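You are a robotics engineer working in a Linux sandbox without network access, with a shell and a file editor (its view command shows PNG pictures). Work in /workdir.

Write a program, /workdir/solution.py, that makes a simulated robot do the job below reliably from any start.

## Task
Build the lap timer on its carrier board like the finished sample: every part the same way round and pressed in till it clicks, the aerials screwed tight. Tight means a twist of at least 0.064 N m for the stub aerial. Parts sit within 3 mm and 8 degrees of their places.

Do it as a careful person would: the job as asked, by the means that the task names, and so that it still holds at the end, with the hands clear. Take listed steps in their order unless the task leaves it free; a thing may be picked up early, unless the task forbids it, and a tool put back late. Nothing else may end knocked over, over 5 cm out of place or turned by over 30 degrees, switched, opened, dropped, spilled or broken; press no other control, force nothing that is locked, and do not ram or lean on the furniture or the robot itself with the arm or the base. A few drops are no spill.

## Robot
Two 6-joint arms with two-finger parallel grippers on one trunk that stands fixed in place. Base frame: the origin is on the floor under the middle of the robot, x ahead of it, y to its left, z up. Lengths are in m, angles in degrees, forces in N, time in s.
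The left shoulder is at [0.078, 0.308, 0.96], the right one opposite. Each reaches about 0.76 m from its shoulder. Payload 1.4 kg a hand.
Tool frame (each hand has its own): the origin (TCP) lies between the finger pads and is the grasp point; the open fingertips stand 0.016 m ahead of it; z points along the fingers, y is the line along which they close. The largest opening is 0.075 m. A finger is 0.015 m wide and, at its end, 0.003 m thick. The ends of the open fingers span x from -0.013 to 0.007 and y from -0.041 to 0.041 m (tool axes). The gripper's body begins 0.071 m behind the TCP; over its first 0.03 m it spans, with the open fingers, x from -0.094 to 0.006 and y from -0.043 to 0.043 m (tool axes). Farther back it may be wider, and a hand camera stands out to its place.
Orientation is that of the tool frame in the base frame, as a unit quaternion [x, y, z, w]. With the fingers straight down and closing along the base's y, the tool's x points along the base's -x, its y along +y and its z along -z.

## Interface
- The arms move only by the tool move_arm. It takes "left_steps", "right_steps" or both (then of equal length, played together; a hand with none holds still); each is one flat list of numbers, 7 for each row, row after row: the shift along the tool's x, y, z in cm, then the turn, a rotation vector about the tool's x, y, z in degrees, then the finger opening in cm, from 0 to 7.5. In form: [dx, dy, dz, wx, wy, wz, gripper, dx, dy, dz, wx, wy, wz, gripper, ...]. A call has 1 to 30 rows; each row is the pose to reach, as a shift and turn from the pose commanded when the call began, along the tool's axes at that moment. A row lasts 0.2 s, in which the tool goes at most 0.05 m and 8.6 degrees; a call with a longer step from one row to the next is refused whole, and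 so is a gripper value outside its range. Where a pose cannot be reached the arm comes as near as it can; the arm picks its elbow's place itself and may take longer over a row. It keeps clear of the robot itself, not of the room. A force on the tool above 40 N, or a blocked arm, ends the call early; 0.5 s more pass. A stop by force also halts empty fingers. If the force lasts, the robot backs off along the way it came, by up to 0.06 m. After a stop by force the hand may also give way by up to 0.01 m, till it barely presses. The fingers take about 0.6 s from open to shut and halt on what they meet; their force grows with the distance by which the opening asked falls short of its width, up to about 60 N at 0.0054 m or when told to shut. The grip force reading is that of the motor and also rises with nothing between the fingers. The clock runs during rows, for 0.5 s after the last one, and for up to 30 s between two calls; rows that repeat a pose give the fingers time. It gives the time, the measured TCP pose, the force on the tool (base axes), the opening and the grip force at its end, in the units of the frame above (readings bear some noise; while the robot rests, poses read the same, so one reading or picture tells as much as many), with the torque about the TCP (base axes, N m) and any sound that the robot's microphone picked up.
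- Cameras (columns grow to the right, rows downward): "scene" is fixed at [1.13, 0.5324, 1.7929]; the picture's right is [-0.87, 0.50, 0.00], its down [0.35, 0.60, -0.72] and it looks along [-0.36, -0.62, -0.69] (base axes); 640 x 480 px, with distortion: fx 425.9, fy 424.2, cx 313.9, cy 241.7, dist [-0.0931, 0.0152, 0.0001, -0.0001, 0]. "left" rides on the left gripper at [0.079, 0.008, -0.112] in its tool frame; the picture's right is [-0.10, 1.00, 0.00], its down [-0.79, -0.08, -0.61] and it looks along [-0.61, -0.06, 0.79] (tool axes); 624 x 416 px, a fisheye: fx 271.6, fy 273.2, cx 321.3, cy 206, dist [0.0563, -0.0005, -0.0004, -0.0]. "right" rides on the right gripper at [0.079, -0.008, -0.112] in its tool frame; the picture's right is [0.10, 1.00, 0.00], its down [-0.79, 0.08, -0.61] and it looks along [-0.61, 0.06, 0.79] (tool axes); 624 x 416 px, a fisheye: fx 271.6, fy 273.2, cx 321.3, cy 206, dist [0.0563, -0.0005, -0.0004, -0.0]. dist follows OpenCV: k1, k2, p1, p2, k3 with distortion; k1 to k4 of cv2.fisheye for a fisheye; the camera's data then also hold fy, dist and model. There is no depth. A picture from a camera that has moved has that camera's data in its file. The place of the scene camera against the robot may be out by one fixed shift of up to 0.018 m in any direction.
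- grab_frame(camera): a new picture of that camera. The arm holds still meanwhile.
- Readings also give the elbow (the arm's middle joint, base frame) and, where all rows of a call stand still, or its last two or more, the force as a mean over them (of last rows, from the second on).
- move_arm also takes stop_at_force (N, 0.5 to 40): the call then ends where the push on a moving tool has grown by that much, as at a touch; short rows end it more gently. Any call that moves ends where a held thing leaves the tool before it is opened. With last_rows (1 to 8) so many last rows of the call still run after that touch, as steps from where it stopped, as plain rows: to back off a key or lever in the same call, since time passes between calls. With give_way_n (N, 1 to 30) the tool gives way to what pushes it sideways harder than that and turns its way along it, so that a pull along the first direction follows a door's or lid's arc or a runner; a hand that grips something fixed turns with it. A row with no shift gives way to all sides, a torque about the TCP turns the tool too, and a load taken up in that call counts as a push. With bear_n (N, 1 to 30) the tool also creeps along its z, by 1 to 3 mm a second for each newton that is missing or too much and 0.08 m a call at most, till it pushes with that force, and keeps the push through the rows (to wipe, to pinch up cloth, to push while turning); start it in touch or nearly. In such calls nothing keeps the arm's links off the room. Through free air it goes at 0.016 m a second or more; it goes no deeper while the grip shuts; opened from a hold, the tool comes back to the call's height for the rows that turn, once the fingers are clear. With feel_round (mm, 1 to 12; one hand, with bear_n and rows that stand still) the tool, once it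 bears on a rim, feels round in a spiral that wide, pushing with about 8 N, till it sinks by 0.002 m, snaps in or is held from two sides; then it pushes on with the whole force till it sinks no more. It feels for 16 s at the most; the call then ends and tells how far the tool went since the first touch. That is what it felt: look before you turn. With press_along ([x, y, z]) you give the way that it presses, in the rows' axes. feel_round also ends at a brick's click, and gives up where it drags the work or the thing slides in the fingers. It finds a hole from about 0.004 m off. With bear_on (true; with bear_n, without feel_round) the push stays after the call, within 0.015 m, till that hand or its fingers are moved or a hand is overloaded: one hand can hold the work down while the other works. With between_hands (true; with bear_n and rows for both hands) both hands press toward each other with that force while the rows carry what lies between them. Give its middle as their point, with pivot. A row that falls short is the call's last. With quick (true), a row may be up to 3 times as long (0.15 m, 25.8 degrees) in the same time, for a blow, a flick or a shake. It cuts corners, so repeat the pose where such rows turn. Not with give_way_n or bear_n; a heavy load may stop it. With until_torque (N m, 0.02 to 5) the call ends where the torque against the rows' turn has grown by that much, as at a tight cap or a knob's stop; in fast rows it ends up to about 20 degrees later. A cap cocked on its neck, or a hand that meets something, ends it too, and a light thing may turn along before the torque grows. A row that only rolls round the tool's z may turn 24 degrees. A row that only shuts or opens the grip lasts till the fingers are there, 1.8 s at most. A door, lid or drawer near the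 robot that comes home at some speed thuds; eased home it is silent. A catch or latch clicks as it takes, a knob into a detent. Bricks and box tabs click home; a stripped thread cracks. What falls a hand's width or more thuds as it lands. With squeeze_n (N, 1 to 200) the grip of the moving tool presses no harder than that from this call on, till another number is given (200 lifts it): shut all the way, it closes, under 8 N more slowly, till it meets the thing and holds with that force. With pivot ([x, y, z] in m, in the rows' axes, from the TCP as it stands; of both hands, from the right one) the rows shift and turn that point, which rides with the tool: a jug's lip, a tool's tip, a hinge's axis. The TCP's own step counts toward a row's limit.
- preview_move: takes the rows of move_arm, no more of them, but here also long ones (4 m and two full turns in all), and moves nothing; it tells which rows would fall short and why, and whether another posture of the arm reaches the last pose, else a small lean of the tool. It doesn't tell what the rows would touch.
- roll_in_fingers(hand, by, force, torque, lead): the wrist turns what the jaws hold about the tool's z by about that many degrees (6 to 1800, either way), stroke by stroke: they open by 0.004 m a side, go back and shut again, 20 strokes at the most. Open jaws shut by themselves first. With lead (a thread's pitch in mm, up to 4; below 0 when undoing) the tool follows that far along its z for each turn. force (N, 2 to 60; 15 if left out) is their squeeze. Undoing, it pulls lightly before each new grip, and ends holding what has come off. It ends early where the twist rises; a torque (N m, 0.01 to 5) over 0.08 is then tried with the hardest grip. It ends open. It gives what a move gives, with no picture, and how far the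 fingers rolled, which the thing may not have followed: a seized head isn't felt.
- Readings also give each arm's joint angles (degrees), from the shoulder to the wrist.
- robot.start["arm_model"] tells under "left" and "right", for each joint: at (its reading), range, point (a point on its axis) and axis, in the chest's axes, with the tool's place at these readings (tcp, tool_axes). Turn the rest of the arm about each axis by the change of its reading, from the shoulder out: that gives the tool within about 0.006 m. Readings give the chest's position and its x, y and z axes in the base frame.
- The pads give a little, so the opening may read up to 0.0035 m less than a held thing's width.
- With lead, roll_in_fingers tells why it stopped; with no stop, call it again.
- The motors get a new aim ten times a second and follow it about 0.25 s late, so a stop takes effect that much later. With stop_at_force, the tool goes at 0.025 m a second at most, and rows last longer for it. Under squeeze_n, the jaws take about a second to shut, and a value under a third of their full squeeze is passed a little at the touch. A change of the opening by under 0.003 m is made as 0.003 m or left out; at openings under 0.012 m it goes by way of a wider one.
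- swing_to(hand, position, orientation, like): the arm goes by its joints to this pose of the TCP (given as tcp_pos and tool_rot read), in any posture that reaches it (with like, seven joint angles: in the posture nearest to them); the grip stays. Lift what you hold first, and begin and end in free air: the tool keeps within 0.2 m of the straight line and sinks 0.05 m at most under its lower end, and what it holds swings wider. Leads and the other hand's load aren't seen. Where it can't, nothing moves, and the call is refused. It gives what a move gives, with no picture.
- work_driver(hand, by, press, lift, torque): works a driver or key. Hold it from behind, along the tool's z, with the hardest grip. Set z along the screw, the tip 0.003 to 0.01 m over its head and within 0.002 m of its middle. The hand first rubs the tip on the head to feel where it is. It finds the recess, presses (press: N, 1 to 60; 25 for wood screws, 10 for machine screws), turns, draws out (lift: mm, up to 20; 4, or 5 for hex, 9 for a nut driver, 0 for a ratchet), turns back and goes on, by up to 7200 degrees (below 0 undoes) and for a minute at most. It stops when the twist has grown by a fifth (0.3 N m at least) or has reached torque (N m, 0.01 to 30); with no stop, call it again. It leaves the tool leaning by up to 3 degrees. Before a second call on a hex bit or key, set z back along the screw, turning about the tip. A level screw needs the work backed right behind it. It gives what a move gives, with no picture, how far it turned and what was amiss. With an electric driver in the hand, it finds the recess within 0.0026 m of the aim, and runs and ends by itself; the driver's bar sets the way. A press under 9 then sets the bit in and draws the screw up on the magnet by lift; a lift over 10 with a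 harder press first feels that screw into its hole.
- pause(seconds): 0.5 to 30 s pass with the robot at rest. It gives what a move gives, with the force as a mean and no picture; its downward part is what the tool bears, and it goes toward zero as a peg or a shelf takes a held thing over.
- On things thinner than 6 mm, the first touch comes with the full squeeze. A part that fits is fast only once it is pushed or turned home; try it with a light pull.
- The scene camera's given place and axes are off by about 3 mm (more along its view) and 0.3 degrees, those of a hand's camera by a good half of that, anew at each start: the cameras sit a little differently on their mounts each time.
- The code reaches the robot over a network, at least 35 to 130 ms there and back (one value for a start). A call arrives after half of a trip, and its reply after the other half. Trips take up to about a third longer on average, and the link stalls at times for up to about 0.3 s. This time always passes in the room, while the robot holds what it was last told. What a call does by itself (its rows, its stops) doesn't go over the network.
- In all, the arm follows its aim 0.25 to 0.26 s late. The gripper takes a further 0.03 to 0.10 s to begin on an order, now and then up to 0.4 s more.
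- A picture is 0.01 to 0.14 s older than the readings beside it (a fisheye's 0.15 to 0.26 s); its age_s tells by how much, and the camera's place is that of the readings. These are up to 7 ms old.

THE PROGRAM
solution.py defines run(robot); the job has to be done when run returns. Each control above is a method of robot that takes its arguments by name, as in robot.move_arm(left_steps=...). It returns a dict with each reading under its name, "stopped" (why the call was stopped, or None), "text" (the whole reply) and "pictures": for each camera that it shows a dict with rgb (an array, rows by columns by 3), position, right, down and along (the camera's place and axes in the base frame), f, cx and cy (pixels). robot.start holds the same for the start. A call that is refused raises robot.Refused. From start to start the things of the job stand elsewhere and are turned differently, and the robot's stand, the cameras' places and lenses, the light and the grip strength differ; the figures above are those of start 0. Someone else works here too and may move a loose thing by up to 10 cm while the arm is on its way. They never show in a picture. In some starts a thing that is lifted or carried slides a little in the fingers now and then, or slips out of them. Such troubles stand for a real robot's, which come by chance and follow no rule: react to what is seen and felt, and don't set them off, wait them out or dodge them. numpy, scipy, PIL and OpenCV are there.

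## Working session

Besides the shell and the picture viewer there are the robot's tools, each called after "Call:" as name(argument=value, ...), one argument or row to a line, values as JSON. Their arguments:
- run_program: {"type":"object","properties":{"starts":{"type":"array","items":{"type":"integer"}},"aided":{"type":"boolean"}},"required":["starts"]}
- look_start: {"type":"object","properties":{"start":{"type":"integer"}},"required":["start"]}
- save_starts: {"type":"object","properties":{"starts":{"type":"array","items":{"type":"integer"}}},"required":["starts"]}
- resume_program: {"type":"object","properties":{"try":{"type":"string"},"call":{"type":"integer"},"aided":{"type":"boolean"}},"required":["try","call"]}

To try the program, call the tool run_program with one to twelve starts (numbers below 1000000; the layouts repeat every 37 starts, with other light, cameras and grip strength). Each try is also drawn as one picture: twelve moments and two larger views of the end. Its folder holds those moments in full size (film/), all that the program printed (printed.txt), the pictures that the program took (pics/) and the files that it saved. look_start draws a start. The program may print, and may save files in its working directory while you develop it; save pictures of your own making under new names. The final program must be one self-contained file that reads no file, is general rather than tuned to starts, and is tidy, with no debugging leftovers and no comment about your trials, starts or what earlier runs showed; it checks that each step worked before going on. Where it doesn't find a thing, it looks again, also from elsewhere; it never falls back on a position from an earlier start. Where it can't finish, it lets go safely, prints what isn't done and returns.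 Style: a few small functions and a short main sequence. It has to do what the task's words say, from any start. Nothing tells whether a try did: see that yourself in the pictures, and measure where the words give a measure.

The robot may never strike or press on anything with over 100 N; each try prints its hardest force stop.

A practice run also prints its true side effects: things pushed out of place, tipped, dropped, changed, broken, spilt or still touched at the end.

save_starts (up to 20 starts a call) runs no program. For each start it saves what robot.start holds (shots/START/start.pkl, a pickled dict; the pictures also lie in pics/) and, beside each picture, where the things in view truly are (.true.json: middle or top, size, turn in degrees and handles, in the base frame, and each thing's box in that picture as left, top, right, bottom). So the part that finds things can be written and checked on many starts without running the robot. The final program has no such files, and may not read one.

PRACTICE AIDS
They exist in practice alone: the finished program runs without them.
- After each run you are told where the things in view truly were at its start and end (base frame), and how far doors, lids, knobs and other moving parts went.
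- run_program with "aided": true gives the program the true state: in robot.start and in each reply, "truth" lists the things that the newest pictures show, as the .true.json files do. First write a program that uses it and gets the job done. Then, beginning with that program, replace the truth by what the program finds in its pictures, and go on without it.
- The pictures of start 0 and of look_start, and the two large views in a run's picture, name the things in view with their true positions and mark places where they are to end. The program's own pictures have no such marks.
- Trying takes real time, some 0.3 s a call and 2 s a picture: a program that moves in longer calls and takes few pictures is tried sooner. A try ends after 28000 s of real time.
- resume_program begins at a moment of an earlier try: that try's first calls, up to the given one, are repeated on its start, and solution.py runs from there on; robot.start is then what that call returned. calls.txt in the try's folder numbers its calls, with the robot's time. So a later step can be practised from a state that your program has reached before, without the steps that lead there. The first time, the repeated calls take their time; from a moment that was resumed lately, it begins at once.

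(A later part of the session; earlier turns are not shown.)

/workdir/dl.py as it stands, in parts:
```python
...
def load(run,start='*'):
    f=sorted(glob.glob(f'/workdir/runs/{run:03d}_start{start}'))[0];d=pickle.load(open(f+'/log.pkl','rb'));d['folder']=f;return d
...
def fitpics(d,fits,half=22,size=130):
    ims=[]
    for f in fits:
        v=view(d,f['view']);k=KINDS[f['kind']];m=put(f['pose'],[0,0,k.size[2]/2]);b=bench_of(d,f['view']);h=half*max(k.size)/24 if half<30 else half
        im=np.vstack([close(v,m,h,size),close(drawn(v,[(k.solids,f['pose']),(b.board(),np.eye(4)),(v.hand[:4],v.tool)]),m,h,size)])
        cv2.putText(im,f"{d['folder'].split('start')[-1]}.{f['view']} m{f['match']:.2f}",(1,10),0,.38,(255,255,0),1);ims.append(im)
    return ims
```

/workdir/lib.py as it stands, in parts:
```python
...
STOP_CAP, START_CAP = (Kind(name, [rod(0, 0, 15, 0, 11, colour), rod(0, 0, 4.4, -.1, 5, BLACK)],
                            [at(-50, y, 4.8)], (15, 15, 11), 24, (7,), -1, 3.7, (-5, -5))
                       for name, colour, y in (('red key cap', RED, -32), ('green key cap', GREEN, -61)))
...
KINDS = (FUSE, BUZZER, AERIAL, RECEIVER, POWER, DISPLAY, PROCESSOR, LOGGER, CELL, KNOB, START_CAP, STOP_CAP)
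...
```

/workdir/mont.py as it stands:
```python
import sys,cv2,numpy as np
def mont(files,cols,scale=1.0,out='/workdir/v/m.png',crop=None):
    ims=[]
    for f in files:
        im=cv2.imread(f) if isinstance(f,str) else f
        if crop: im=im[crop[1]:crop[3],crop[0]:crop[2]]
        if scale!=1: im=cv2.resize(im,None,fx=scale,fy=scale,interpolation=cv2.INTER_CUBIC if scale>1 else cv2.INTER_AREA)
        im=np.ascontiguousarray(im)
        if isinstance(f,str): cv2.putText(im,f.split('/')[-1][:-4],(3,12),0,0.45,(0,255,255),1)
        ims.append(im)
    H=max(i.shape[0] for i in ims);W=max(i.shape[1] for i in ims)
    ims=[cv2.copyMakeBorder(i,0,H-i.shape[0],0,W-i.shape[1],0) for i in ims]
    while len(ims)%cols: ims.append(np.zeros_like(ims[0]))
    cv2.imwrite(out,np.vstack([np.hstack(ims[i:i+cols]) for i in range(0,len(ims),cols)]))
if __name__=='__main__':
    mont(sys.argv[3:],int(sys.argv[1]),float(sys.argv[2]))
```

```bash
cd /workdir; cat tr.sh; awk '/INSTALL green/,/INSTALL red/' runs/029_start490/trace.txt | grep -v "lower\|locate" | cut -c1-230 | head -70
```

```text
#!/bin/bash
# tr.sh folder [pattern]
grep -E "${2:-INSTALL|TROUBLE|<move|REFUSED|goal|Error}" runs/$1/trace.txt | sed -E 's/^\[([0-9]+) [0-9]+ [0-9\/]+\] +/\1 /; s/ +/ /g; s/\[ /[/g; s/; the commanded pose is now the measured one//; s/hand out of reach, approached as far as the arm can/OOR/; s/\(1 is at the shoulder\)//' | cut -c1-${3:-170}
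[67 140 376/40] INSTALL green key cap [-50.  -61.    4.8]
[69 145 385/41]  scan v24 [  4.8 294.6   3.9] ['green key cap [  6.4 297.3   4. ] yaw -4 tilt 0 q0.84']
[69 145 385/42]  take green key cap [  6.4 297.3   4. ] yaw -4 tilt 0 q0.84 left p-0 y26 l-0 cost 0.8
[76 157 404/42]    FREE True 9.4
[78 158 409/42]   taken w13.7 slip [ 1.2  0.2 -1.8  0.  -0.9  0. ]
[78 158 409/42]   goal SEAT ('p0 y66 l0', 'slack 20')
[81 164 420/43]    AT [-5.3 -3.8  2.5 -6.4  4.2 -0.2] raw [-4.8 -3.   0.9 -5.1  3.6 -0.2] slip [-5.9  1.  -6.4  0.1  0.5  0. ] m0.70 
[84 168 431/43]    ON [-3.4  4.6 -1.2 -7.7  5.7  0.2] raw [-3.1  5.1 -2.9 -8.2  6.   0.3] slip [-6.1  1.3 -5.   0.1 -0.1  0.1] m0.62 want z4.1
[88 179 451/43]    HOOKED [-1.  -1.7] [0.4 0.7] [-2.5  6.6 -6.2  1.6  0.9 -0.3]
[89 179 455/44]    AT [-2.5  6.2 -5.3  0.8  1.2 -0.5] raw [-2.5  6.2 -5.4  0.4  1.4 -0.5] slip [-4.4  0.9 -4.4  0.1 -0.5  0.1] m0.60 
[89 179 455/44]    SITS False [ 6.7 -5.3  1.4]
[91 182 461/44]    FREE True 10.5
[94 186 470/45]   ABANDON w13.7 [-47.9 -63.6  37.9]
[96 189 475/45]    FREE True 10.9
[96 189 476/45]   goal stage (array([-105. ,   65. ,  -11.5]), 'p1 y35 l-0', 'slack 45')
[102 200 493/45] TROUBLE the green key cap has shifted in the fingers 
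[104 203 501/48]  scan v31 [-105.   65.   -6.] ['cell [-129.3  100.    -2.5] yaw 24 tilt 91 q0.78', 'stub aerial [-147.9   56.4   -5.1] yaw -50 tilt 91 q0.83', 'green key cap [-103.1   70.1   -6.3] yaw 5 tilt 0 q0.70', 'processor 
[104 203 501/48]  take green key cap [-103.1   70.1   -6.3] yaw 5 tilt 0 q0.70 left p-0 y-10 l-0 cost 1.3
[111 215 517/48]    FREE True 10.6
[113 216 522/49]   taken w13.7 slip [ 2.   0.1 -1.6  0.  -0.5 -0. ]
[113 216 522/49]   goal SEAT ('p0 y-89 l0', 'slack 32')
[116 222 535/49]    AT [-3.8 -6.9 13.  -7.9  0.4  0.1] raw [-3.7 -5.9 13.8 -5.5  0.4  0.2] slip [10.4  0.3  4.2  0.  -1.8 -0. ] m0.51 
[119 227 547/50]    ON [-3.9 -0.7  4.2 -9.8  0.8 -0.4] raw [-3.7  0.6  5.4 -9.5  0.7 -0.4] slip [11.2  1.   2.9  0.1 -2.  -0.1] m0.57 want z4.1
[123 238 570/50]    HOOKED [-0.1 -2. ] [-0.1 -0.8] [ 0.1 -0.6  3.1 -0.  -0.  -0.3]
[124 242 579/50]    PUSH 21 False [ 0.8  0.1  4.3  0.2 -0.5 -0.1]
[125 248 593/50]    PUSH 28 False [ 1.7  2.6  3.9  1.  -0.6 -0.1]
[126 248 597/52]    AT [-0.4  1.4  2.6  1.5 -0.3 -0.5] raw [-0.4  1.4  2.6  1.7 -0.4 -0.6] slip [11.4  1.2  3.1  0.1 -2.2 -0.1] m0.64 
[126 248 597/52]    SITS False [1.4 2.6 1.5]
[128 252 604/52]    FREE True 10.2
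[131 256 615/53]    AT [-4.   1.2  7.3 -9.   0.8 -0.2] raw [-4.   1.1  7.  -8.1  0.7 -0.3] slip [10.5  1.7  2.4  0.2 -3.1 -0.2] m0.60 
[134 260 629/54]    ON [-3.4  2.3  4.  -9.   0.8 -0.2] raw [-3.5  1.2  2.9 -8.1  0.7 -0.3] slip [ 9.5  2.   3.4  0.2 -3.7 -0.3] m0.56 want z4.1
[138 272 657/54]    HOOKED [-0.1 -2. ] [-0.2 -2.6] [ 0.5  0.6  3.   0.7  0.  -0.3]
[139 276 666/54]    PUSH 21 False [ 1.5  1.4  3.9  0.5 -0.5 -0.1]
[140 282 682/54]    PUSH 28 False [ 0.8  0.8  3.6  1.  -0.5 -0.2]
[141 282 688/55]    AT [ 0.9 -0.   3.6  1.7 -0.4 -0.3] raw [ 0.8 -0.1  3.4  2.3 -0.4 -0.2] slip [10.4  1.9  3.9  0.2 -4.2 -0.2] m0.57 
[141 282 688/55]    SITS False [0.9 3.6 1.8]
[143 286 694/55]    FREE True 9.8
[146 289 706/56]    AT [ 1.6 -1.5  8.2 10.8 -0.5  0.2] raw [ 1.5 -1.7  7.7 11.8 -0.5  0.2] slip [10.3  1.8  3.8  0.2 -4.7 -0.2] m0.50 
[149 294 719/57]    ON [ 2.9 -0.7  4.  10.  -0.8 -0.3] raw [ 2.8 -1.1  3.3 10.3 -0.8 -0.3] slip [10.5  1.7  4.9  0.2 -4.8 -0.2] m0.53 want z4.0
[153 305 745/57]    HOOKED [0.1 2. ] [-0.2 -2.6] [-3.6  8.4  4.   2.5  0.6 -0.1]
[154 305 749/58]    AT [-3.5  7.8  5.5  2.3  0.2 -0.5] raw [-3.5  8.   5.9  1.7  0.1 -0.5] slip [10.6  1.9  5.6  0.3 -4.4 -0.2] m0.56 
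[154 305 749/58]    SITS False [8.5 5.5 2.3]
[156 308 756/58]    FREE True 10.9
[159 312 770/59]    AT [ 3.3 -0.8  8.7 10.7 -0.7 -0.2] raw [ 3.3 -0.9  8.3 11.5 -0.7 -0.1] slip [10.3  1.7  5.3  0.3 -4.8 -0.2] m0.52 
[162 316 784/60]    ON [ 3.1 -0.5  4.1 10.  -0.5 -0. ] raw [ 3.1 -0.3  4.3 10.3 -0.6  0. ] slip [10.5  1.7  5.   0.3 -5.1 -0.1] m0.55 want z4.0
[166 328 812/60]    HOOKED [0.1 2. ] [-0.1 -0.8] [-1.6  6.9 -0.2  2.   0.4 -0.1]
[167 328 817/61]    AT [-0.8  6.6  0.7  2.   0.3 -0.5] raw [-0.7  7.   1.2  1.4  0.4 -0.4] slip [10.9  1.3  5.6  0.3 -4.9 -0.1] m0.44 
[167 328 817/61]    SITS False [6.7 0.7 2. ]
[169 331 826/61]    FREE True 10.2
[169 331 826/61]   ABANDON w13.7 [-49.1 -44.2  28.5]
[171 334 830/61]    FREE True 8.4
[171 334 831/61]   goal stage None
[171 334 831/61]   goal stage (array([-124. , -115. ,  -11.5]), 'p0 y-14 l0', 'slack 27')
[177 346 852/62] TROUBLE the green key cap did not go into its socket 
[180 356 870/64]  scan v46 [-124. -115.   -6.] ['video receiver [-142.9  -69.1   -4. ] yaw -129 tilt 0 q0.76', 'logger [-97.4 -73.6  -5.2] yaw 87 tilt 0 q0.76', 'green key cap [-123.7 -113.7   -6.3] yaw 11 tilt 0 q0.78']
[180 356 871/64]  take green key cap [-123.7 -113.7   -6.3] yaw 11 tilt 0 q0.78 right p-0 y-4 l-0 cost 1.3
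[187 368 888/64]    FREE True 10.3
[189 370 893/65]   taken w13.9 slip [ 2.6 -0.1 -1.6  0.  -0.3  0. ]
[189 370 893/65]   goal SEAT ('p0 y122 l0', 'slack 21')
[192 377 910/66]    AT [  5.6  -6.6   4.1 -12.2  -8.7  -0.3] raw [  5.1  -5.9   1.7 -13.8  -9.6  -0.3] slip [-2.8 -0.2 -6.7 -0.1 -4.6  0.1] m0.51 
[195 381 921/67]    ON [-3.   2.6 -3.3 -7.4 -4.  -0.2] raw [-3.7  3.4 -5.2 -5.5 -2.8 -0.4] slip [-0.4 -0.5 -7.  -0.1 -3.3 -0. ] m0.52 want z4.1
[199 393 945/67]    HOOKED [ 1.2 -1.6] [-0.5  0.6] [-6.4 -0.5 -9.7 -0.4  1.3 -0.1]
[200 393 949/68]    AT [-7.7  1.6 -8.6 -0.4  1.4  0.1] raw [-7.7  1.7 -8.6 -0.5  1.3  0.1] slip [-0.4 -0.4 -7.1 -0.1 -3.4 -0. ] m0.64 
[200 393 949/68]    SITS False [ 7.9 -8.6  1.4]
[202 396 954/68]    FREE True 8.7
[205 400 962/69]    AT [-4.   2.1 14.5 14.5 10.4 -0.3] raw [-4.2  2.3 14.2 14.6 10.2 -0.4] slip [ 2.5 -0.  -4.3  0.2  4.4 -0.1] m0.61 
[208 404 972/70]    ON [-3.7 -5.4 -2.7  7.4  6.4 -0.1] raw [-4.4 -4.3 -4.4  7.1  6.3 -0.1] slip [-2.  -0.1 -5.3  0.2  4.1 -0.1] m0.63 want z4.1
[212 416 993/70]    HOOKED [-1.2  1.6] [-1.5  2.1] [-10.4   4.1 -12.    0.6   2.6   0.1]
[213 416 997/71]    AT [-11.6   7.1 -12.3   0.6   2.5   0.3] raw [-11.6   7.1 -12.5   0.4   2.4   0.3] slip [-2.4  0.2 -5.6  0.2  4.  -0.1] m0.50 
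[213 416 997/71]    SITS False [ 13.6 -12.3   2.6]
```

```bash
cd /workdir; cat dl.py | cut -c1-260
```

```text
from lib import *
import pickle,glob,json,common_dev
from mont import mont
np.set_printoptions(precision=2,suppress=True,linewidth=170,legacy='1.25')
_L={}
def lens_of(folder,arm):
    if (folder,arm) not in _L:
        j=json.load(open(sorted(glob.glob(f'{folder}/pics/*_{arm}.json'))[0]));j['rgb']=np.zeros((416,624,3));_L[folder,arm]=Lens(j)
    return _L[folder,arm]
def load(run,start='*'):
    f=sorted(glob.glob(f'/workdir/runs/{run:03d}_start{start}'))[0];d=pickle.load(open(f+'/log.pkl','rb'));d['folder']=f;return d
def view(d,i):
    v=d['views'][i];f=d['folder'];fs=sorted(x for x in glob.glob(f+'/pics/*.png') if '/000_' not in x)
    fs.sort(key=lambda x:int(x.split('/')[-1].split('_')[0]))
    return View(cv2.imread(fs[i-len(d['views'])] if i>=0 else fs[i])[:,:,::-1].copy(),lens_of(f,v['arm']),v['camera'],v['mount'],v['opening'],v['joints'])
def ortho(v,x0,x1,y0,y1,z,res,grid=0):
    X,Y=np.meshgrid(np.arange(x1,x0,-res),np.arange(y1,y0,-res),indexing='ij')
    uv=v.pixel(np.stack([X,Y,0*X+z],-1)).astype(F32);im=cv2.remap(v.rgb[:,:,::-1].copy(),uv,None,cv2.INTER_CUBIC)
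    if grid:
        for x in np.arange(np.ceil(x0/grid)*grid,x1,grid):
            for y in np.arange(np.ceil(y0/grid)*grid,y1,grid): cv2.circle(im,(int((y1-y)/res),int((x1-x)/res)),2 if x%100==0 and y%100==0 else 1,(255,255,0),-1)
    return im
def close(v,P,half=25,size=150):
    z=np.array(P,float)-origin(v.camera);z/=norm(z);x=np.cross(z,[0,0,1]);x/=norm(x);y=np.cross(z,x);k=np.linspace(-half,half,size)
    uv=v.pixel(P+k[None,:,None]*x+k[:,None,None]*y).astype(F32);return cv2.remap(v.rgb[:,:,::-1].copy(),uv,None,cv2.INTER_CUBIC)
def drawn(v,bodies,alpha=1):
    w=np.s_[0:416,0:624];D=Drawing(v.lens,[(s,inv(v.camera)@p) for s,p in bodies],w);R=mean4(D.colours[D.face]);a=mean4((D.face>0).astype(F32))[...,None]
    return View(np.clip(R if alpha==1 else v.rgb*(1-a*alpha)+R*a*alpha,0,255).astype(np.uint8),v.lens,v.camera,v.mount,v.opening,v.joints)
class FakeRobot:
    Refused=ValueError
    def __init__(s,d):
        st=int(d['folder'].split('start')[-1]);s.start=common_dev.start(st%37)
def rig_of(d):
    rig=Rig(FakeRobot(d));rig.base=d['base']
    for a in rig.arms: a.errors=np.r_[d['errors'][a.name],0,0][:17];a.tcp_sightings=d['tcp'][a.name];rig.sightings[a]=list(d['sightings'][a.name])
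    return rig
NAMES={'video receiver module':RECEIVER,'green processor module':PROCESSOR,'purple logger module':LOGGER,'blue display module':DISPLAY,'red power module':POWER,'round buzzer':BUZZER,'yellow fuse':FUSE,'round cell':CELL,'stub aerial':AERIAL,'red key cap':STOP_C
def centre_of(v):
    c=v.camera;r=(c@turn('x',19))[:3,2];return origin(c)-origin(c)[2]*r/r[2]
def parts_of(L): return [Part(KINDS[k],*p) for k,*p in L]
FURN=height_map([TABLE,LEDGE,*FIXTURES])
def bench_of(d,i):
    v=d['views'][i];b=Bench.__new__(Bench);b.loose,b.fitted=parts_of(v['loose']),parts_of(v['fitted']);b.tray=moved(at(*v['tray']),TRAY);b.carrier=v.get('carrier',np.eye(4));b.failures=[];b.furniture=FURN;b.mat=moved(at(*v.get('mat',(0,0,0))),MAT);b.rig=type('
def fitpics(d,fits,half=22,size=130):
    ims=[]
    for f in fits:
        v=view(d,f['view']);k=KINDS[f['kind']];m=put(f['pose'],[0,0,k.size[2]/2]);b=bench_of(d,f['view']);h=half*max(k.size)/24 if half<30 else half
        im=np.vstack([close(v,m,h,size),close(drawn(v,[(k.solids,f['pose']),(b.board(),np.eye(4)),(v.hand[:4],v.tool)]),m,h,size)])
        cv2.putText(im,f"{d['folder'].split('start')[-1]}.{f['view']} m{f['match']:.2f}",(1,10),0,.38,(255,255,0),1);ims.append(im)
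    return ims
```

```bash
cd /workdir; export OMP_NUM_THREADS=1 OPENBLAS_NUM_THREADS=1; cat mont.py; cat > a2.py <<'EOF'
from dl import *
import sys
ims=[]
for st,n in ((490,8),(503,8),(508,5),(511,5),(494,5),(483,5)):
    d=load(29,st);F=[f for f in d['fits'] if KINDS[f['kind']] is START_CAP]
    F=list({f['view']:f for f in F if f['view']>20}.values())[2:2+n]
    ims+=fitpics(d,F,32,150)
mont(ims,9)
EOF
python a2.py
```

```text
import sys,cv2,numpy as np
def mont(files,cols,scale=1.0,out='/workdir/v/m.png',crop=None):
    ims=[]
    for f in files:
        im=cv2.imread(f) if isinstance(f,str) else f
        if crop: im=im[crop[1]:crop[3],crop[0]:crop[2]]
        if scale!=1: im=cv2.resize(im,None,fx=scale,fy=scale,interpolation=cv2.INTER_CUBIC if scale>1 else cv2.INTER_AREA)
        im=np.ascontiguousarray(im)
        if isinstance(f,str): cv2.putText(im,f.split('/')[-1][:-4],(3,12),0,0.45,(0,255,255),1)
        ims.append(im)
    H=max(i.shape[0] for i in ims);W=max(i.shape[1] for i in ims)
    ims=[cv2.copyMakeBorder(i,0,H-i.shape[0],0,W-i.shape[1],0) for i in ims]
    while len(ims)%cols: ims.append(np.zeros_like(ims[0]))
    cv2.imwrite(out,np.vstack([np.hstack(ims[i:i+cols]) for i in range(0,len(ims),cols)]))
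if __name__=='__main__':
    mont(sys.argv[3:],int(sys.argv[1]),float(sys.argv[2]))
```

View /workdir/v/m.png

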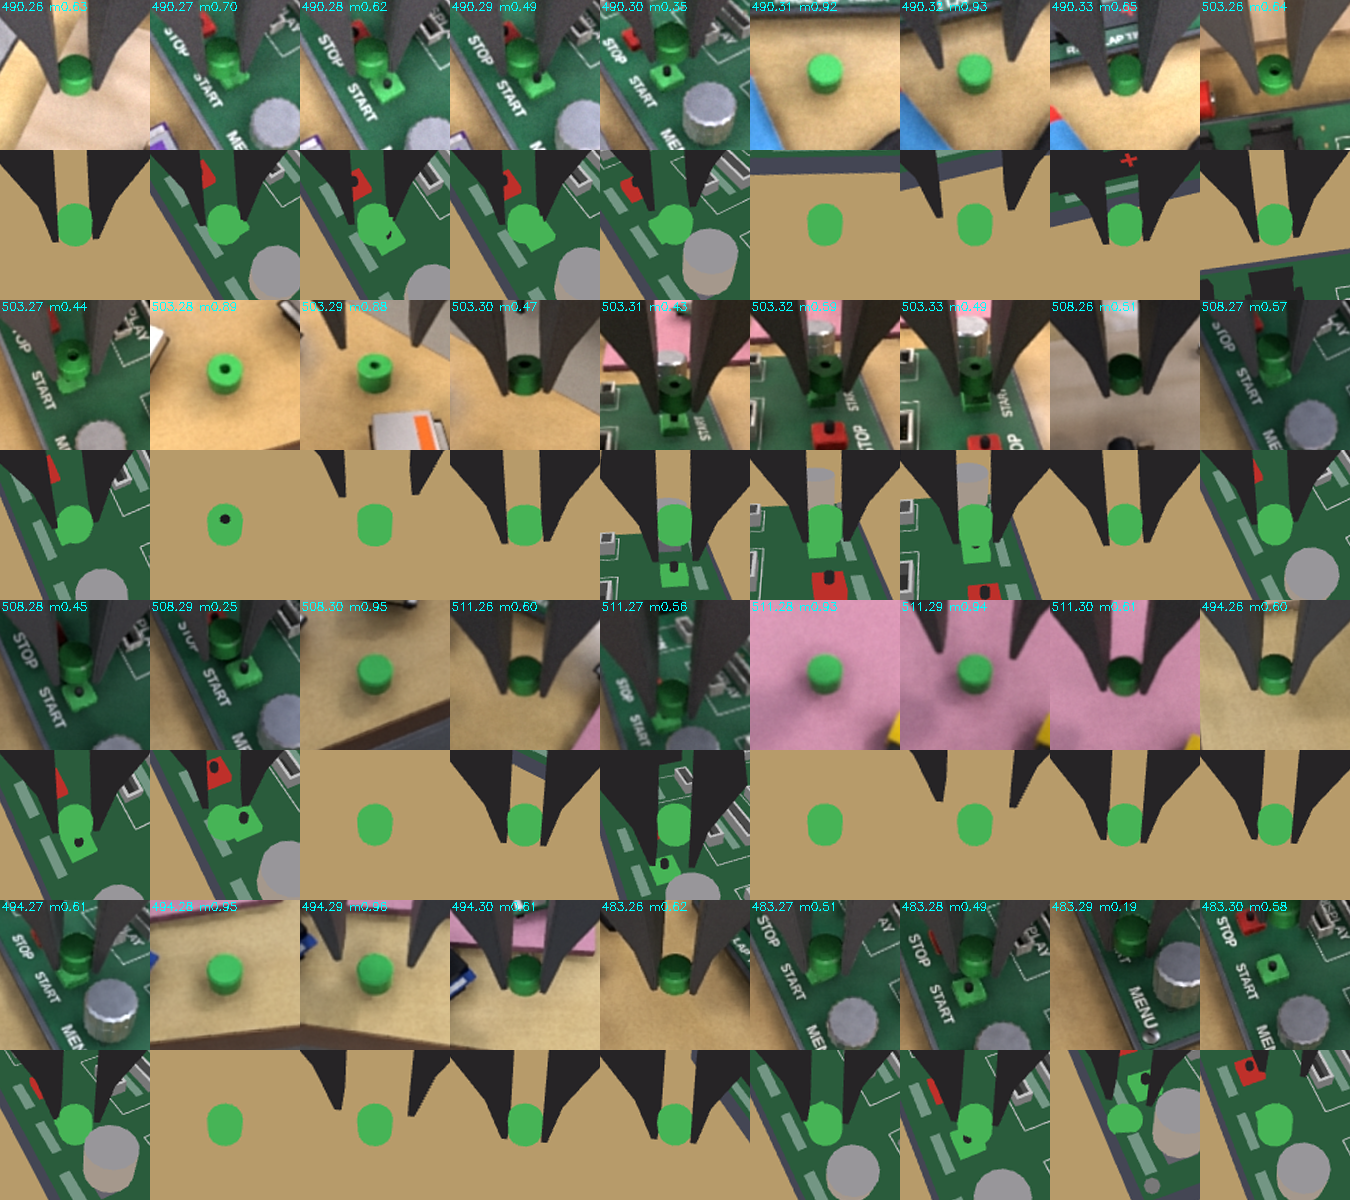

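```bash
cd /workdir; cat src/c_vision.py
```

```text
# ---------------------------------------------------------------- drawing solids and fitting them to pictures

SIDE_LIGHT = (.72, .66, .6)


def blur(image, sigma):
    return cv2.GaussianBlur(image, (0, 0), sigma)


def grow(image, pixels):
    return cv2.dilate(image, cv2.getStructuringElement(cv2.MORPH_ELLIPSE, (2 * pixels + 1,) * 2))


def tones(rgb):
    """Brightness and two colour differences, all logarithmic."""
    return np.log(np.asarray(rgb, F32) + 15) @ np.array([[.33, .9, .45], [.34, -.9, .45], [.33, 0, -.9]], F32)


def mean4(samples):
    return (samples[:, :, 0] + samples[:, :, 1] + samples[:, :, 2] + samples[:, :, 3]) * F32(.25)


class Lens:
    """A hand's fisheye, with four sample rays through each pixel."""

    def __init__(self, picture):
        self.focal = np.array([picture['f'], picture['fy']])
        self.centre = np.array([picture['cx'], picture['cy']])
        self.dist = picture['dist']
        self.size = np.array(picture['rgb'].shape[1::-1])
        pixels = np.stack(np.meshgrid(*map(np.arange, self.size)), -1)
        samples = pixels[:, :, None] + np.array([[-1, -3], [3, -1], [1, 3], [-3, 1]]) / 8
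        self.rays = np.ascontiguousarray(np.moveaxis(self.ray(samples), -1, 0), F32)
        self.lit = norm((pixels - self.centre) / self.focal, axis=-1) < 1.15

    def bend(self, angle):
        return angle * np.polyval([*self.dist[3::-1], 1], angle ** 2)

    def pixel(self, points):
        off = np.hypot(points[..., 0], points[..., 1]) + 1e-9
        return points[..., :2] * (self.bend(np.arctan2(off, points[..., 2])) / off)[..., None] * self.focal + self.centre

    def ray(self, pixels):
        flat = (pixels - self.centre) / self.focal
        off = norm(flat, axis=-1, keepdims=True) + 1e-12
        angles = np.linspace(0, 1.6, 3000)
        angle = np.interp(off, self.bend(angles), angles)
        return np.concatenate([flat / off * np.sin(angle), np.cos(angle)], -1)

    def window(self, points, pad):
        pixels = self.pixel(points)
        low = np.clip(pixels.min(0) - pad, 0, self.size - 8).astype(int)
        high = np.clip(pixels.max(0) + pad, low + 8, self.size).astype(int)
        return np.s_[low[1]:high[1], low[0]:high[0]]


class Drawing:
    """Bodies, each (solids, pose in the camera's frame), as a lens sees them within a window."""

    def __init__(self, lens, bodies, window):
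        self.rays = lens.rays[(slice(None), *window)]
        self.face = np.zeros(self.rays.shape[1:], np.int32)
        self.nearness = np.zeros(self.rays.shape[1:], F32)
        faces, count = [np.array([[-1, *WOOD, 0, 0, 0]])], 1
        for body, (solids, pose) in enumerate(bodies):
            eye = origin(inv(pose))
            pixels = lens.pixel(put(pose, corners(solids))) - [window[1].start, window[0].start]
            firsts = np.cumsum([0] + [len(s.corners) for s in solids[:-1]])
            lows = np.maximum(np.minimum.reduceat(pixels, firsts) - 1, 0).astype(int)
            highs = np.minimum(np.maximum.reduceat(pixels, firsts) + 2.5, self.face.shape[1::-1]).astype(int)
            for solid, (left, top), (right, bottom) in zip(solids, lows, highs):
                if right > left and bottom > top:
                    self.cast(solid.normals @ pose[:3, :3].T, solid.offsets - solid.normals @ eye,
                              np.s_[top:bottom, left:right], count)
                count += len(solid.offsets)
            colours = np.concatenate([s.colours for s in solids])
            faces.append(np.c_[np.full(len(colours), body), colours, np.concatenate([s.normals for s in solids])])
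        faces = np.concatenate(faces)
        self.body, self.colours, self.normals = faces[:, 0], faces[:, 1:4].astype(F32), faces[:, 4:]

    def cast(self, normals, distances, part, first):
        front = np.flatnonzero(distances < 0)
        if len(front):
            cuts = (normals / distances[:, None]).astype(F32) @ self.rays[(slice(None), *part)].reshape(3, -1)
            entry, nearness = cuts[front].min(0), self.nearness[part]
            hit = (entry > cuts[distances >= 0].max(0)) & (entry > nearness.ravel())
            nearness[hit.reshape(nearness.shape)] = entry[hit]
            self.face[part][hit.reshape(nearness.shape)] = first + front[cuts[front][:, hit].argmin(0)]

    def paint(self, image, usable, sigma, palette):
        """The drawing in the colours that suit the picture: one for each sort of face, shaded on large ones."""
        sorts = np.unique(np.c_[self.body, self.colours, np.round(self.normals * 1.4)], axis=0, return_inverse=True)[1]
        sort = sorts.ravel()[self.face]
        if palette is None:
            palette = np.zeros((sorts.max() + 1, 3), F32)
            palette[sorts.ravel()] = self.colours
            inside, outside = usable & (sort.min(2) > 0), usable & (sort.max(2) == 0)
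            if inside.any():
                palette *= np.clip(image[inside].mean(0) / mean4(palette[sort])[inside].mean(0), .6, 1.8).mean()
            if outside.any():
                palette[0] = np.median(image[outside], 0)
        seen = sort[usable].ravel()
        counts = np.bincount(seen, minlength=len(palette))
        covers = [blur(mean4((sort == k).astype(F32)), sigma) for k in sorted({0, *np.flatnonzero(counts > 12000)})]

        def painted():
            drawn = blur(mean4(palette[sort]), sigma)
            rest = image - drawn
            for cover in covers:
                pure = cover ** 4 * usable
                drawn += (cover / (blur(pure, 5 * sigma) + .01))[..., None] * blur(rest * pure[..., None], 5 * sigma)
            return drawn

        rest = np.clip(image - painted(), -50, 50)[usable]
        sums = np.stack([np.bincount(seen, np.repeat(rest[:, c], 4), len(palette)) for c in range(3)], 1)
        palette = palette + (sums / (counts[:, None] + 20)).astype(F32)
        return painted(), palette


@dataclass
class View:
    """A hand camera's picture with the camera's pose, the jaws' opening and the joints' readings."""
    rgb: np.ndarray
    lens: Lens
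    camera: np.ndarray
    mount: np.ndarray
    opening: float
    joints: np.ndarray
    information: np.ndarray = None  # what the carrier tells of the camera's pose, where it shows

    def __post_init__(self):
        self.hand = hand_solids(self.opening)
        self.clear = self.beside(self.hand)
        self.beyond_tips = self.beside(self.hand[4:])

    def beside(self, solids):
        """The pixels that these pieces of the hand leave free."""
        hidden = np.zeros(self.rgb.shape[:2], np.uint8)
        for solid in solids:
            outline = self.lens.pixel(put(inv(self.mount), solid.corners)).round().astype(np.int32)
            cv2.fillConvexPoly(hidden, cv2.convexHull(outline), 1)
        hidden[int(self.lens.pixel(put(inv(self.mount), [6, 0, -66]))[1]):] = 1
        return (grow(hidden, 3) == 0) & self.lens.lit

    @property
    def tool(self):
        return self.camera @ inv(self.mount)

    def pixel(self, points):
        return self.lens.pixel(put(inv(self.camera), points))

    def shows(self, solids):
        columns, rows = self.pixel(corners(solids)).T
        return map_coordinates(np.uint8(self.clear), [rows, columns], order=0).mean() > .85


def edge_equations(view, bodies, sigma, palette, usable):
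    """Normal equations for the step of the first body that brings its drawn edges onto the picture's."""
    solids, pose = bodies[0]
    window = view.lens.window(put(pose, corners(solids)), 8)
    drawing, usable = Drawing(view.lens, bodies, window), usable[window]
    image = blur(view.rgb[window].astype(F32), np.sqrt(sigma ** 2 - .45))
    drawn, palette = drawing.paint(image, usable, sigma, palette)
    body = drawing.body[drawing.face]
    own, other = (cv2.dilate(np.where(mine, drawing.nearness, 0).max(2), None, iterations=int(sigma + more))
                  for mine, more in ((body == 0, .6), (body > 0, 1.2)))
    slope = np.stack([cv2.Sobel(drawn, -1, a, 1 - a, scale=1 / 8) for a in (1, 0)], -1)
    edge = usable & (own > other * .985) & ((slope ** 2).sum((2, 3)) > 9)
    if edge.sum() < 20:
        return np.zeros((6, 6)), np.zeros(6), palette, 0.0
    points = put(inv(pose), drawing.rays[:, edge].mean(2).T / own[edge][:, None])
    pixels = view.lens.pixel(put(pose, points))
    flow = np.stack([view.lens.pixel(put(pose @ step(d), points)) - pixels for d in np.eye(6) * 1e-3], -1) * 1e3
    rest = image - drawn
    trust = 1 / (1 + blur((rest ** 2).sum(2), 1.5)[edge] / 500)
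    weight = trust / (60 * sigma)
    rows = (slope[edge] @ flow * weight[:, None, None]).reshape(-1, 6)
    return rows.T @ rows, -rows.T @ (rest[edge] * weight[:, None]).ravel(), palette, float((trust ** 2).mean())


def align(view, solids, pose, guess, prior, others=(), sigmas=(2, 2, 1.3, 1.3, .9, .9, .9)):
    """Refines a body's pose. The prior is the guess's inverse covariance, in the body's axes.

    Gives the pose, the information that the picture adds and how well the edges agree (0 to 1).
    """
    eye, palette = inv(view.camera), None
    others = [(view.hand[:4], inv(view.mount))] + [(s, eye @ p) for s, p in others]
    for sigma in sigmas:
        matrix, pull, palette, agreement = edge_equations(view, [(solids, eye @ pose), *others], sigma, palette,
                                                          view.beyond_tips)
        pose = pose @ step(np.linalg.solve(matrix + prior, pull + prior @ gap(pose, guess)))
    return pose, matrix, agreement


def match_patches(view, solids, reach, size):
    """Corrects the camera's pose roughly by seeking patches of the drawn solids. Gives how many agree."""
    lens, pose = view.lens, inv(view.camera)
    window = lens.window(put(pose, corners(solids)), 4)
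    drawing = Drawing(lens, [(solids, pose)], window)
    drawn = blur(mean4(drawing.colours[drawing.face]), 1.2)
    image = cv2.copyMakeBorder(blur(view.rgb.astype(F32), 1), *[reach] * 4, cv2.BORDER_REPLICATE)
    drawn, image = drawn - blur(drawn, 5), (image - blur(image, 5))[window[0].start:, window[1].start:]
    points, pixels = [], []
    for y in range(0, drawn.shape[0] - size + 1, size // 2):
        for x in range(0, drawn.shape[1] - size + 1, size // 2):
            patch, middle = np.s_[y:y + size, x:x + size], (y + size // 2, x + size // 2)
            if drawing.face[middle].min() and view.clear[window][patch].mean() > .85 and drawn[patch].std() > 8:
                field_of_search = image[y:y + size + 2 * reach, x:x + size + 2 * reach]
                _, best, _, place = cv2.minMaxLoc(cv2.matchTemplate(field_of_search, drawn[patch], cv2.TM_CCOEFF_NORMED))
                pixel = np.array([window[1].start + middle[1], window[0].start + middle[0]])
                if best > .45:
                    points.append(put(view.camera, lens.ray(pixel) / drawing.nearness[middle].mean()))
                    pixels.append(pixel + place - reach)
    if len(points) < 5:
        return 0

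    def misses(change):
        return lens.pixel(put(pose @ step(change), points)) - pixels

    change = np.zeros(6)
    for scale in (reach / 4, 1.5):
        change = least_squares(lambda c: np.r_[misses(c).ravel(), c * np.repeat([.07, .3], 3)], change,
                               loss='cauchy', f_scale=scale).x
    view.camera = inv(pose @ step(change))
    return int((norm(misses(change), axis=1) < 2.5).sum())


def register(view, solids, others=(), reaches=(16,), doubt=3.0):
    """Fixes the camera's pose by the carrier in its picture. Gives the fit's information, or None."""
    before = view.camera
    agreeing = min(match_patches(view, solids, reach, 24 + reach // 3) for reach in reaches)
    start, view.camera = before @ inv(view.camera), before
    if agreeing < 10:
        return None
    prior = spread(*[doubt] * 3, *[doubt / 4] * 3, pose=before)
    pose, information, _ = align(view, solids, start, np.eye(4), prior, others, (1.5, 1.1, .9, .9))
    view.camera = inv(pose) @ before
    return information


def likeness(view, solids, pose, scenery, reach=0):
    """How well the drawn body correlates with the picture where it fits best, and the pose that puts it there."""
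    eye = inv(view.camera)
    window = view.lens.window(put(eye @ pose, corners(solids)), 4)
    bodies = [(solids, eye @ pose), (view.hand[:4], inv(view.mount))] + [(s, eye @ p) for s, p in scenery]
    drawing = Drawing(view.lens, bodies, window)
    upward = np.where(drawing.body == 0, drawing.normals @ pose[2, :3], drawing.normals[:, 2]).clip(0, 1)[:, None]
    drawn = tones(blur(mean4((drawing.colours * (SIDE_LIGHT + upward * np.subtract(1, SIDE_LIGHT)))[drawing.face]), 1))
    own = grow(np.uint8((drawing.body[drawing.face] == 0).any(2)), 3).astype(F32) * view.clear[window]
    wider = tuple(slice(part.start, part.stop + 2 * reach) for part in window)
    seen, usable = (cv2.copyMakeBorder(image, *[reach] * 4, cv2.BORDER_CONSTANT)[wider]
                    for image in (tones(blur(view.rgb.astype(F32), .6)), view.clear.astype(F32)))

    def total(image, template):
        return cv2.matchTemplate(usable * image, own * template, cv2.TM_CCORR).astype(float)

    count, products, powers = total(1, 1) + 1e-3, 0, np.zeros((2, 1, 1))
    for a, b in zip(np.moveaxis(seen - seen.mean((0, 1)), -1, 0), np.moveaxis(drawn - drawn.mean((0, 1)), -1, 0)):
        sums = total(a, 1), total(1, b)
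        products = products + total(a, b) - sums[0] * sums[1] / count
        powers = powers + np.array([total(a * a, 1), total(1, b * b)]) - np.square(sums) / count
    scores = products / np.sqrt(np.abs(powers.prod(0)) + 1) * np.minimum(count / (.7 * own.sum() + 1), 1)
    row, column = np.unravel_index(scores.argmax(), scores.shape)
    middle = put(eye @ pose, corners(solids).mean(0))
    shift = view.lens.ray(view.lens.pixel(middle) + [column - reach, row - reach]) * norm(middle) - middle
    return scores.max(), at(*view.camera[:3, :3] @ shift) @ pose


def finger_offset(view, mount):
    """Where the TCP is in the camera's frame, from the edges of the open fingers."""
    grey, eye = blur(view.rgb.astype(F32).mean(2), .7), inv(mount)
    z, across, rows = np.arange(14, -37, -2.), np.arange(-9, 9.01, .1), []
    front, back, thick = (np.interp(-z, -FINGER[:, 0], column) for column in FINGER.T[1:])
    for side in (1, -1):
        outer = np.c_[front, side * (view.opening / 2 + thick), z]
        inner = np.c_[back, np.full(len(z), side * (view.opening / 2 + .5)), z][:11]
        for edge, way in ((put(eye, outer), side), (put(eye, inner), -side)):
            pixels = view.lens.pixel(edge)
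            normal = np.gradient(pixels, axis=0)[:, ::-1] * [1, -1]
            normal *= np.sign(normal[:, :1]) * way / norm(normal, axis=1, keepdims=True)
            lines = pixels[:, None] + normal[:, None] * across[:, None]
            shade = map_coordinates(grey, [lines[..., 1], lines[..., 0]])
            rise = (shade[:, 10:] - shade[:, :-10]) / (shade[:, :-10] + 20)
            rise *= np.minimum.accumulate(shade, 1)[:, :-10] < 70
            flow = [((view.lens.pixel(edge + d) - pixels) * normal).sum(1) * 10 for d in np.eye(3) * .1]
            rows.append(np.stack([across[5:-5][rise.argmax(1)], *flow], 1) * np.clip(rise.max(1) / .4, 0, 1)[:, None])
    rows = np.concatenate(rows)
    fit = least_squares(lambda x: np.r_[rows[:, 1:] @ x - rows[:, 0], x * .15], np.zeros(3), loss='cauchy', f_scale=.4)
    return origin(eye) + fit.x
```

```bash
cd /workdir; cat src/d_detect.py; grep -n "def rod" -A16 src/a_geometry.py
```

```text
# ---------------------------------------------------------------- finding loose parts

PITCH = 1.5  # mm between the samples of a patch
MAP_START, MAP_SIZE = np.array([-340, -800]), (600, 1400)


@dataclass(eq=False)
class Part:
    kind: Kind
    pose: np.ndarray
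    quality: float = 1.0  # of a loose part: how well it was seen; of a fitted one: whether it proved fast
    turned: float = 0.0   # how far it has been screwed on

    @property
    def middle(self):
        return put(self.pose, [0, 0, self.kind.size[2] / 2])

    @property
    def solids(self):
        return moved(self.pose, self.kind.solids)


def height_map(solids, ground=None):
    """The height of the solids over each square millimetre."""
    heights = np.full(MAP_SIZE, -200, F32) if ground is None else ground.copy()
    for solid in solids:
        low = np.clip(np.floor(solid.corners.min(0)[:2]) - MAP_START, 0, MAP_SIZE).astype(int)
        high = np.clip(np.ceil(solid.corners.max(0)[:2]) + 1 - MAP_START, 0, MAP_SIZE).astype(int)
        x, y = np.ogrid[low[0]:high[0], low[1]:high[1]]
        top, bottom = np.inf, -np.inf
        for (a, b, c), offset in zip(solid.normals, solid.offsets):
            level = (offset - a * (x + MAP_START[0]) - b * (y + MAP_START[1])) / (c if abs(c) > 1e-6 else 1e-6)
            top, bottom = (top, np.maximum(bottom, level)) if c < -1e-6 else (np.minimum(top, level), bottom)
        cells = heights[low[0]:high[0], low[1]:high[1]]
        np.maximum(cells, np.where(top >= bottom, top, -200), out=cells)
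    return heights


def height_at(heights, points):
    rows, columns = (np.clip(points[..., i] - (MAP_START[i] - .5), 0, MAP_SIZE[i] - 1).astype(int) for i in (0, 1))
    return heights[rows, columns]


def shifted_as_seen(views, solids):
    """The mat or the tray where it truly lies. The top of each is less yellow than the bench."""
    low, high = solids[0].corners.min(0), solids[0].corners.max(0)
    x, y = (np.arange(low[i] - 27, high[i] + 28) for i in (0, 1))
    votes = np.zeros((2, 51))
    for view in views:
        pixels = view.pixel(np.stack(np.broadcast_arrays(x[:, None], y, high[2]), -1)).astype(F32)
        yellow, clear = (cv2.remap(image.astype(F32), pixels, None, cv2.INTER_LINEAR)
                         for image in (tones(blur(view.rgb.astype(F32), 1))[..., 2], view.clear))
        for axis, (image, usable) in enumerate(((yellow, clear), (yellow.T, clear.T))):
            rise = ((image[4:] - image[:-4]).clip(-.08, .08) * usable[4:] * usable[:-4])[:, 40:-40].sum(1)
            votes[axis] += np.convolve(rise[-51:] - rise[:51], [1, 2, 3, 2, 1], 'same')
    return moved(at(*votes.argmax(1) - 25), solids)


@cache
def rests(kind):
    """The ways in which a part can lie on a level top, the usual ones first."""
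    sides = [turn('y', 90) @ turn('z', spin) for spin in ((0,) if kind.round else (0, 90, 180, 270)[:4 // kind.symmetry])]
    ways = [np.eye(4), turn('y', 180), *sides]
    if kind in (CELL, AERIAL):
        ways = [sides[0], ways[0]]
    ways = [way @ at(z=-kind.size[2] / 2) for way in ways]
    return [at(z=-put(way, corners(kind.solids))[:, 2].min()) @ way for way in ways]


def nearest_rest(kind, pose):
    axes = np.s_[2:3] if kind.round else np.s_[0:3]
    return min(rests(kind), key=lambda rest: norm(rest[2, axes] - pose[2, axes]))


def odds(kind, poses):
    """How likely it is that a part lies in this way."""
    return np.where((abs(poses[..., 2, 2] - rests(kind)[0][2, 2]) < .45) | (kind is FUSE), 1, .75)


def support(ground, part):
    """The level on which a part lies, and by how much its highest prop is higher.

    On an edge it lies on the higher level if that bears nearly half of it.
    """
    points = part.kind.bulk @ part.pose[:3, :3].T + part.middle
    under = np.sort(height_at(ground, points[points[:, 2] < points[:, 2].min() + 3.5]).clip(-32))
    level = under[len(under) * 3 // 5:].mean()
    return level, under[-1] - level


def unlike(seen, colour, darker, brighter):
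    """Under 1 where a tone could be this colour in some light."""
    strength = norm(colour[1:]) + 1e-6
    along = seen[..., 1:] @ colour[1:] / strength - strength
    across = seen[..., 1:] @ (colour[:0:-1] * [1, -1]) / strength
    light = seen[..., 0] - colour[0]
    off = np.maximum(np.maximum(-light - darker, light - brighter), 0)
    return (along / (.25 + .45 * strength)) ** 2 + (across / (.25 + .15 * strength)) ** 2 + (off / .45) ** 2


def outlines(kind, turns, plane, steps):
    """A part in each orientation as seen square to a plane: twice the colour's number, plus one if it faces up."""
    to_part = (np.swapaxes(turns[:, :3, :3], 1, 2) @ plane[:3, :3]).astype(F32)
    grid = np.stack(np.broadcast_arrays(steps, steps[:, None], 1), -1).astype(F32)
    shape = (len(turns), len(steps), len(steps))
    depth, face, colours = np.full(shape, np.inf, F32), np.full(shape, -1, np.int8), {}
    for solid in moved(at(z=-kind.size[2] / 2), kind.solids):
        outline = solid.corners @ to_part[..., :2]
        inside = (steps >= outline.min(1)[..., None]) & (steps <= outline.max(1)[..., None])
        which, row, column = np.nonzero(inside[:, 1, :, None] & inside[:, 0, None])
        normals = (solid.normals @ to_part + 1e-6).astype(F32).T
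        slope = normals[2][:, which]
        cuts = (solid.offsets.astype(F32)[:, None] - normals[0][:, which] * grid[row, column, 0]
                - normals[1][:, which] * grid[row, column, 1]) / slope
        entries = np.where(slope < 0, cuts, -np.inf)
        entry = entries.max(0)
        hit = (entry < np.where(slope < 0, np.inf, cuts).min(0)) & (entry < depth[which, row, column])
        numbers = [2 * colours.setdefault(tuple(colour), len(colours)) for colour in solid.colours]
        looks, place = numbers + (turns[:, 2, :3] @ solid.normals.T > .5), (which[hit], row[hit], column[hit])
        depth[place], face[place] = entry[hit], looks[which[hit], entries[:, hit].argmax(0)]
    return face, list(colours)


class Scan:
    """A picture parted into bench and things, in which parts are sought one after the other."""

    def __init__(self, bench, view):
        self.bench, self.view = bench, view
        tops = ([TABLE], bench.mat, bench.tray, [LEDGE])
        bodies = [(solids, inv(view.camera)) for solids in (*tops, moved(bench.carrier, bench.board()), FIXTURES)]
        drawing = Drawing(view.lens, bodies, np.s_[0:view.lens.size[1], 0:view.lens.size[0]])
        body = drawing.body[drawing.face[:, :, 0]]
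        self.points = put(view.camera, np.moveaxis(drawing.rays[..., 0], 0, -1) / (drawing.nearness[..., :1] + 1e-6))
        self.known = view.clear & (grow(np.uint8((body < 0) | (body > 3 + (view.information is not None))), 1) == 0)
        image = blur(view.rgb.astype(F32), .6)
        areas = [(self.known & (body == i), colour) for i, colour in enumerate((WOOD, PINK, PLANK, SLATE))]
        areas = [(area, colour, np.median(image[area], 0)) for area, colour in areas if area.sum() > 300]
        gain = np.average([usual / colour for _, colour, usual in areas] + [np.ones(3)], 0,
                          [area.sum() * (colour != SLATE) for area, colour, _ in areas] + [1])
        self.tones = tones(image / gain)
        unlike_board = (((self.tones - tones(mean4(drawing.colours[drawing.face]))) / [1, .4, .4]) ** 2).sum(2)
        unlike_board = cv2.morphologyEx(unlike_board.astype(F32).clip(0, 1), cv2.MORPH_OPEN, np.ones((5, 5)))
        self.taken, self.on_carrier = np.zeros(body.shape, F32), grow(np.uint8(body == 4), 2) > 0
        self.thing = self.known * np.where(self.on_carrier, unlike_board, F32(1))
        for area, _, usual in areas:
            near = grow(np.uint8(area), 4) > 0
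            self.thing[near] = np.minimum(self.thing, self.unlike_top(area, tones(usual / gain)))[near]

    def unlike_top(self, area, usual):
        """How much each pixel differs from this top as it looks nearby, in glare or in shade."""
        shaded = unlike(self.tones, usual, .5, .2) * 4
        plain = area * (shaded < .6)
        for _ in range(5):
            weight = (plain * area).astype(F32)
            local = (blur(self.tones * weight[..., None], 5) + usual * 1e-3) / (blur(weight, 5) + 1e-3)[..., None]
            differs = (((self.tones - local) / [.28, .16, .2]) ** 2).sum(2)
            plain = (differs < .3) | (shaded < .3)
        return np.minimum(np.minimum(differs, shaded), 1)

    def patch(self, point):
        """Samples the picture on a plane through the point that faces the camera."""
        self.plane = facing(self.view.camera, point)
        steps = np.arange(-36, 37) * PITCH
        grid = put(self.plane, np.stack(np.broadcast_arrays(steps, steps[:, None], 0), -1))
        pixels = self.view.pixel(grid).astype(F32)
        seen, thing, known, taken = (cv2.remap(image.astype(F32), pixels, None, cv2.INTER_LINEAR)
                                     for image in (self.tones, self.thing, self.known, self.taken))
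        self.sample, self.gains = (seen, thing, known, taken), {}

    def gain(self, colour, upward):
        """What each sample of the patch says for a face of this colour."""
        if (colour, upward) not in self.gains:
            seen, thing, known, taken = self.sample
            misfit = np.minimum(unlike(seen, tones(np.multiply(colour, 1 if upward else SIDE_LIGHT)), .2, .2), 1)
            self.gains[colour, upward] = (thing - .8 * misfit) * known * (1 - taken) - .3 * taken - .05 * (1 - known)
        return self.gains[colour, upward]

    def match(self, kind, turns, reach):
        """For each of a part's orientations its best score in the patch, its shift there and its area."""
        half = int(norm(kind.size) / 2 / PITCH)
        reach = min(reach, 36 - half)
        steps = np.arange(-half, half + 1) * PITCH
        face, looks = outlines(kind, turns, self.plane, steps)
        scores, edge = 0, 36 - half - reach
        for index in np.unique(face)[1:]:
            gain = self.gain(looks[index // 2], index % 2)[edge:73 - edge, edge:73 - edge].astype(F32)
            used = (face == index).any(0)
            shifted = np.lib.stride_tricks.sliding_window_view(gain, (2 * reach + 1,) * 2)[used]
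            scores = scores + (face[:, used] == index).astype(F32) @ shifted.reshape(len(shifted), -1)
        shifts = (np.stack(np.divmod(scores.argmax(1), 2 * reach + 1)[::-1], 1) - reach) * PITCH
        return scores.max(1), shifts, (face >= 0).sum((1, 2))

    def rest_on_ground(self, kind, attitude, point):
        """The part as it lies on the ground, on the line of sight through a point."""
        eye, rise = origin(self.view.camera), nearest_rest(kind, attitude)[2] @ [0, 0, kind.size[2] / 2, 1]
        level = height_at(self.bench.ground, point + kind.bulk).max(initial=-32)
        for _ in range(3):
            point = eye + (point - eye) * (level + rise - eye[2]) / (point[2] - eye[2])
            part = Part(kind, at(*point) @ attitude @ at(z=-kind.size[2] / 2))
            level = support(self.bench.ground, part)[0]
        return part

    def guesses(self, kind):
        """The likeliest few, distinct ways in which a part may lie in the patch: (score, kind, orientation, point)."""
        yaws = turn('z', np.arange(0, 360, 20))
        ways = [frame(way[:3, :3], (0, 0, 0)) for way in rests(kind)]
        turns = [(yaws[:len(yaws) // kind.symmetry + 1] if abs(way[2, 2]) > .5 else yaws) @ way for way in ways]
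        turns = np.concatenate(turns)
        scores, shifts, _ = self.match(kind, turns, 12 if max(kind.size) > 30 else 8)
        scores = scores * odds(kind, turns)
        for _ in range(min(4, len(turns) // 6)):
            best = scores.argmax()
            yield scores[best], kind, turns[best], put(self.plane, [*shifts[best], 0])
            scores[norm(gap(turns[best], turns), axis=1) < 50] = 0

    def polish(self, kind, attitude, point):
        """Turns a guess to its best score, and tilts it where it may lie tilted. Gives the score and the part."""
        part = self.rest_on_ground(kind, attitude, point)
        self.patch(part.middle)
        axes, up = 'z' if self.bench.lies_level(part) else 'zxy', attitude[2, :3]
        for size in (16, 10, 10, 6, 3):
            turns = np.array([attitude] + [turn(axis, size * way) @ attitude for axis in axes for way in (1, -1)])
            scores, shifts, areas = self.match(kind, turns, 3)
            tilts = np.degrees(np.arccos(np.clip(turns[:, 2, :3] @ up, -1, 1)))
            scores = scores - areas * (.015 * (tilts > 1) + .0012 * tilts)
            best = scores.argmax()
            attitude = turns[best]
        part = self.rest_on_ground(kind, attitude, put(self.plane, [*shifts[best], 0]))
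        part.quality = scores[best] / areas[best]
        return scores[best], part

    def best_part(self, point, kinds):
        """The part that best explains the picture round a point. One that was seen there before gets a hearing too."""
        self.patch(point)
        guesses = sorted((guess for kind in kinds for guess in self.guesses(kind)), key=lambda guess: -guess[0])
        earlier = [(np.inf, part.kind, frame(part.pose[:3, :3], (0, 0, 0)), part.middle)
                   for part in self.bench.loose if part.kind in kinds and norm(part.middle - point) < max(part.kind.size) * .6]
        best, best_merit = None, 5
        for rough, *guess in earlier + guesses[:12]:
            if rough > max(.7 * best_merit, 12):
                score, part = self.polish(*guess)
                score = score * odds(part.kind, part.pose)
                if score > best_merit and part.quality > .2:
                    match = self.bench.refine(self.view, part, 3 + 5 * (rough == np.inf))
                    merit = score * max(match, 0) ** 2
                    part.quality = part.quality * match + .1 * (rough == np.inf and match > .7)
                    if merit > best_merit and match > .55:
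                        best, best_merit = part, merit
        return best

    def parts(self, kinds, centre, radius):
        """All parts of these kinds that lie within the radius."""
        x, y = self.points[..., 0], self.points[..., 1]
        open_ground = (np.hypot(x - centre[0], y - centre[1]) < radius) & (x < 130) & (y > -640) & (y < 380)
        on_carrier = (abs(centre - origin(self.bench.carrier))[:2] < [85, 125]).all()
        open_ground &= on_carrier | ~self.on_carrier
        sigma = 4.5 * self.view.lens.focal[0] / norm(centre - origin(self.view.camera))
        earlier = np.zeros_like(self.thing)
        for part in self.bench.loose:
            cv2.circle(earlier, self.view.pixel(part.middle).round().astype(int), 2, .45, -1)
        found = []
        for _ in range(30):
            heat = np.maximum(blur(self.thing * (1 - self.taken), sigma), earlier * (1 - self.taken)) * open_ground
            peak = np.unravel_index(heat.argmax(), heat.shape)
            if heat[peak] < .4:
                break
            sight = self.points[peak] - origin(self.view.camera)
            part = self.best_part(self.points[peak] + sight * 7 / sight[2], kinds)
            if part and part.quality > .3:
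                outline = cv2.convexHull(self.view.pixel(corners(part.solids)).round().astype(np.int32))
                cv2.fillConvexPoly(self.taken, outline, 1)
                found.append(part)
                if self.taken[peak]:
                    continue
            open_ground &= norm(self.points - self.points[peak], axis=-1) > 9
        return found


119:def rod(x, y, diameter, *rest, sides=16, **colours):
120-    angles = (np.arange(sides) + .5) * 2 * np.pi / sides
121-    return prism(np.c_[np.cos(angles), np.sin(angles)] * diameter / 2 + [x, y], *rest, **colours)
122-
123-
124-def hull(points, colour):
125-    planes = np.unique(ConvexHull(points).equations.round(5), axis=0)
126-    return Solid(planes[:, :3], -planes[:, 3], np.array(points), np.array([colour] * len(planes), F32))
127-
128-
129-def corners(solids):
130-    return np.concatenate([s.corners for s in solids])
131-
132-
```

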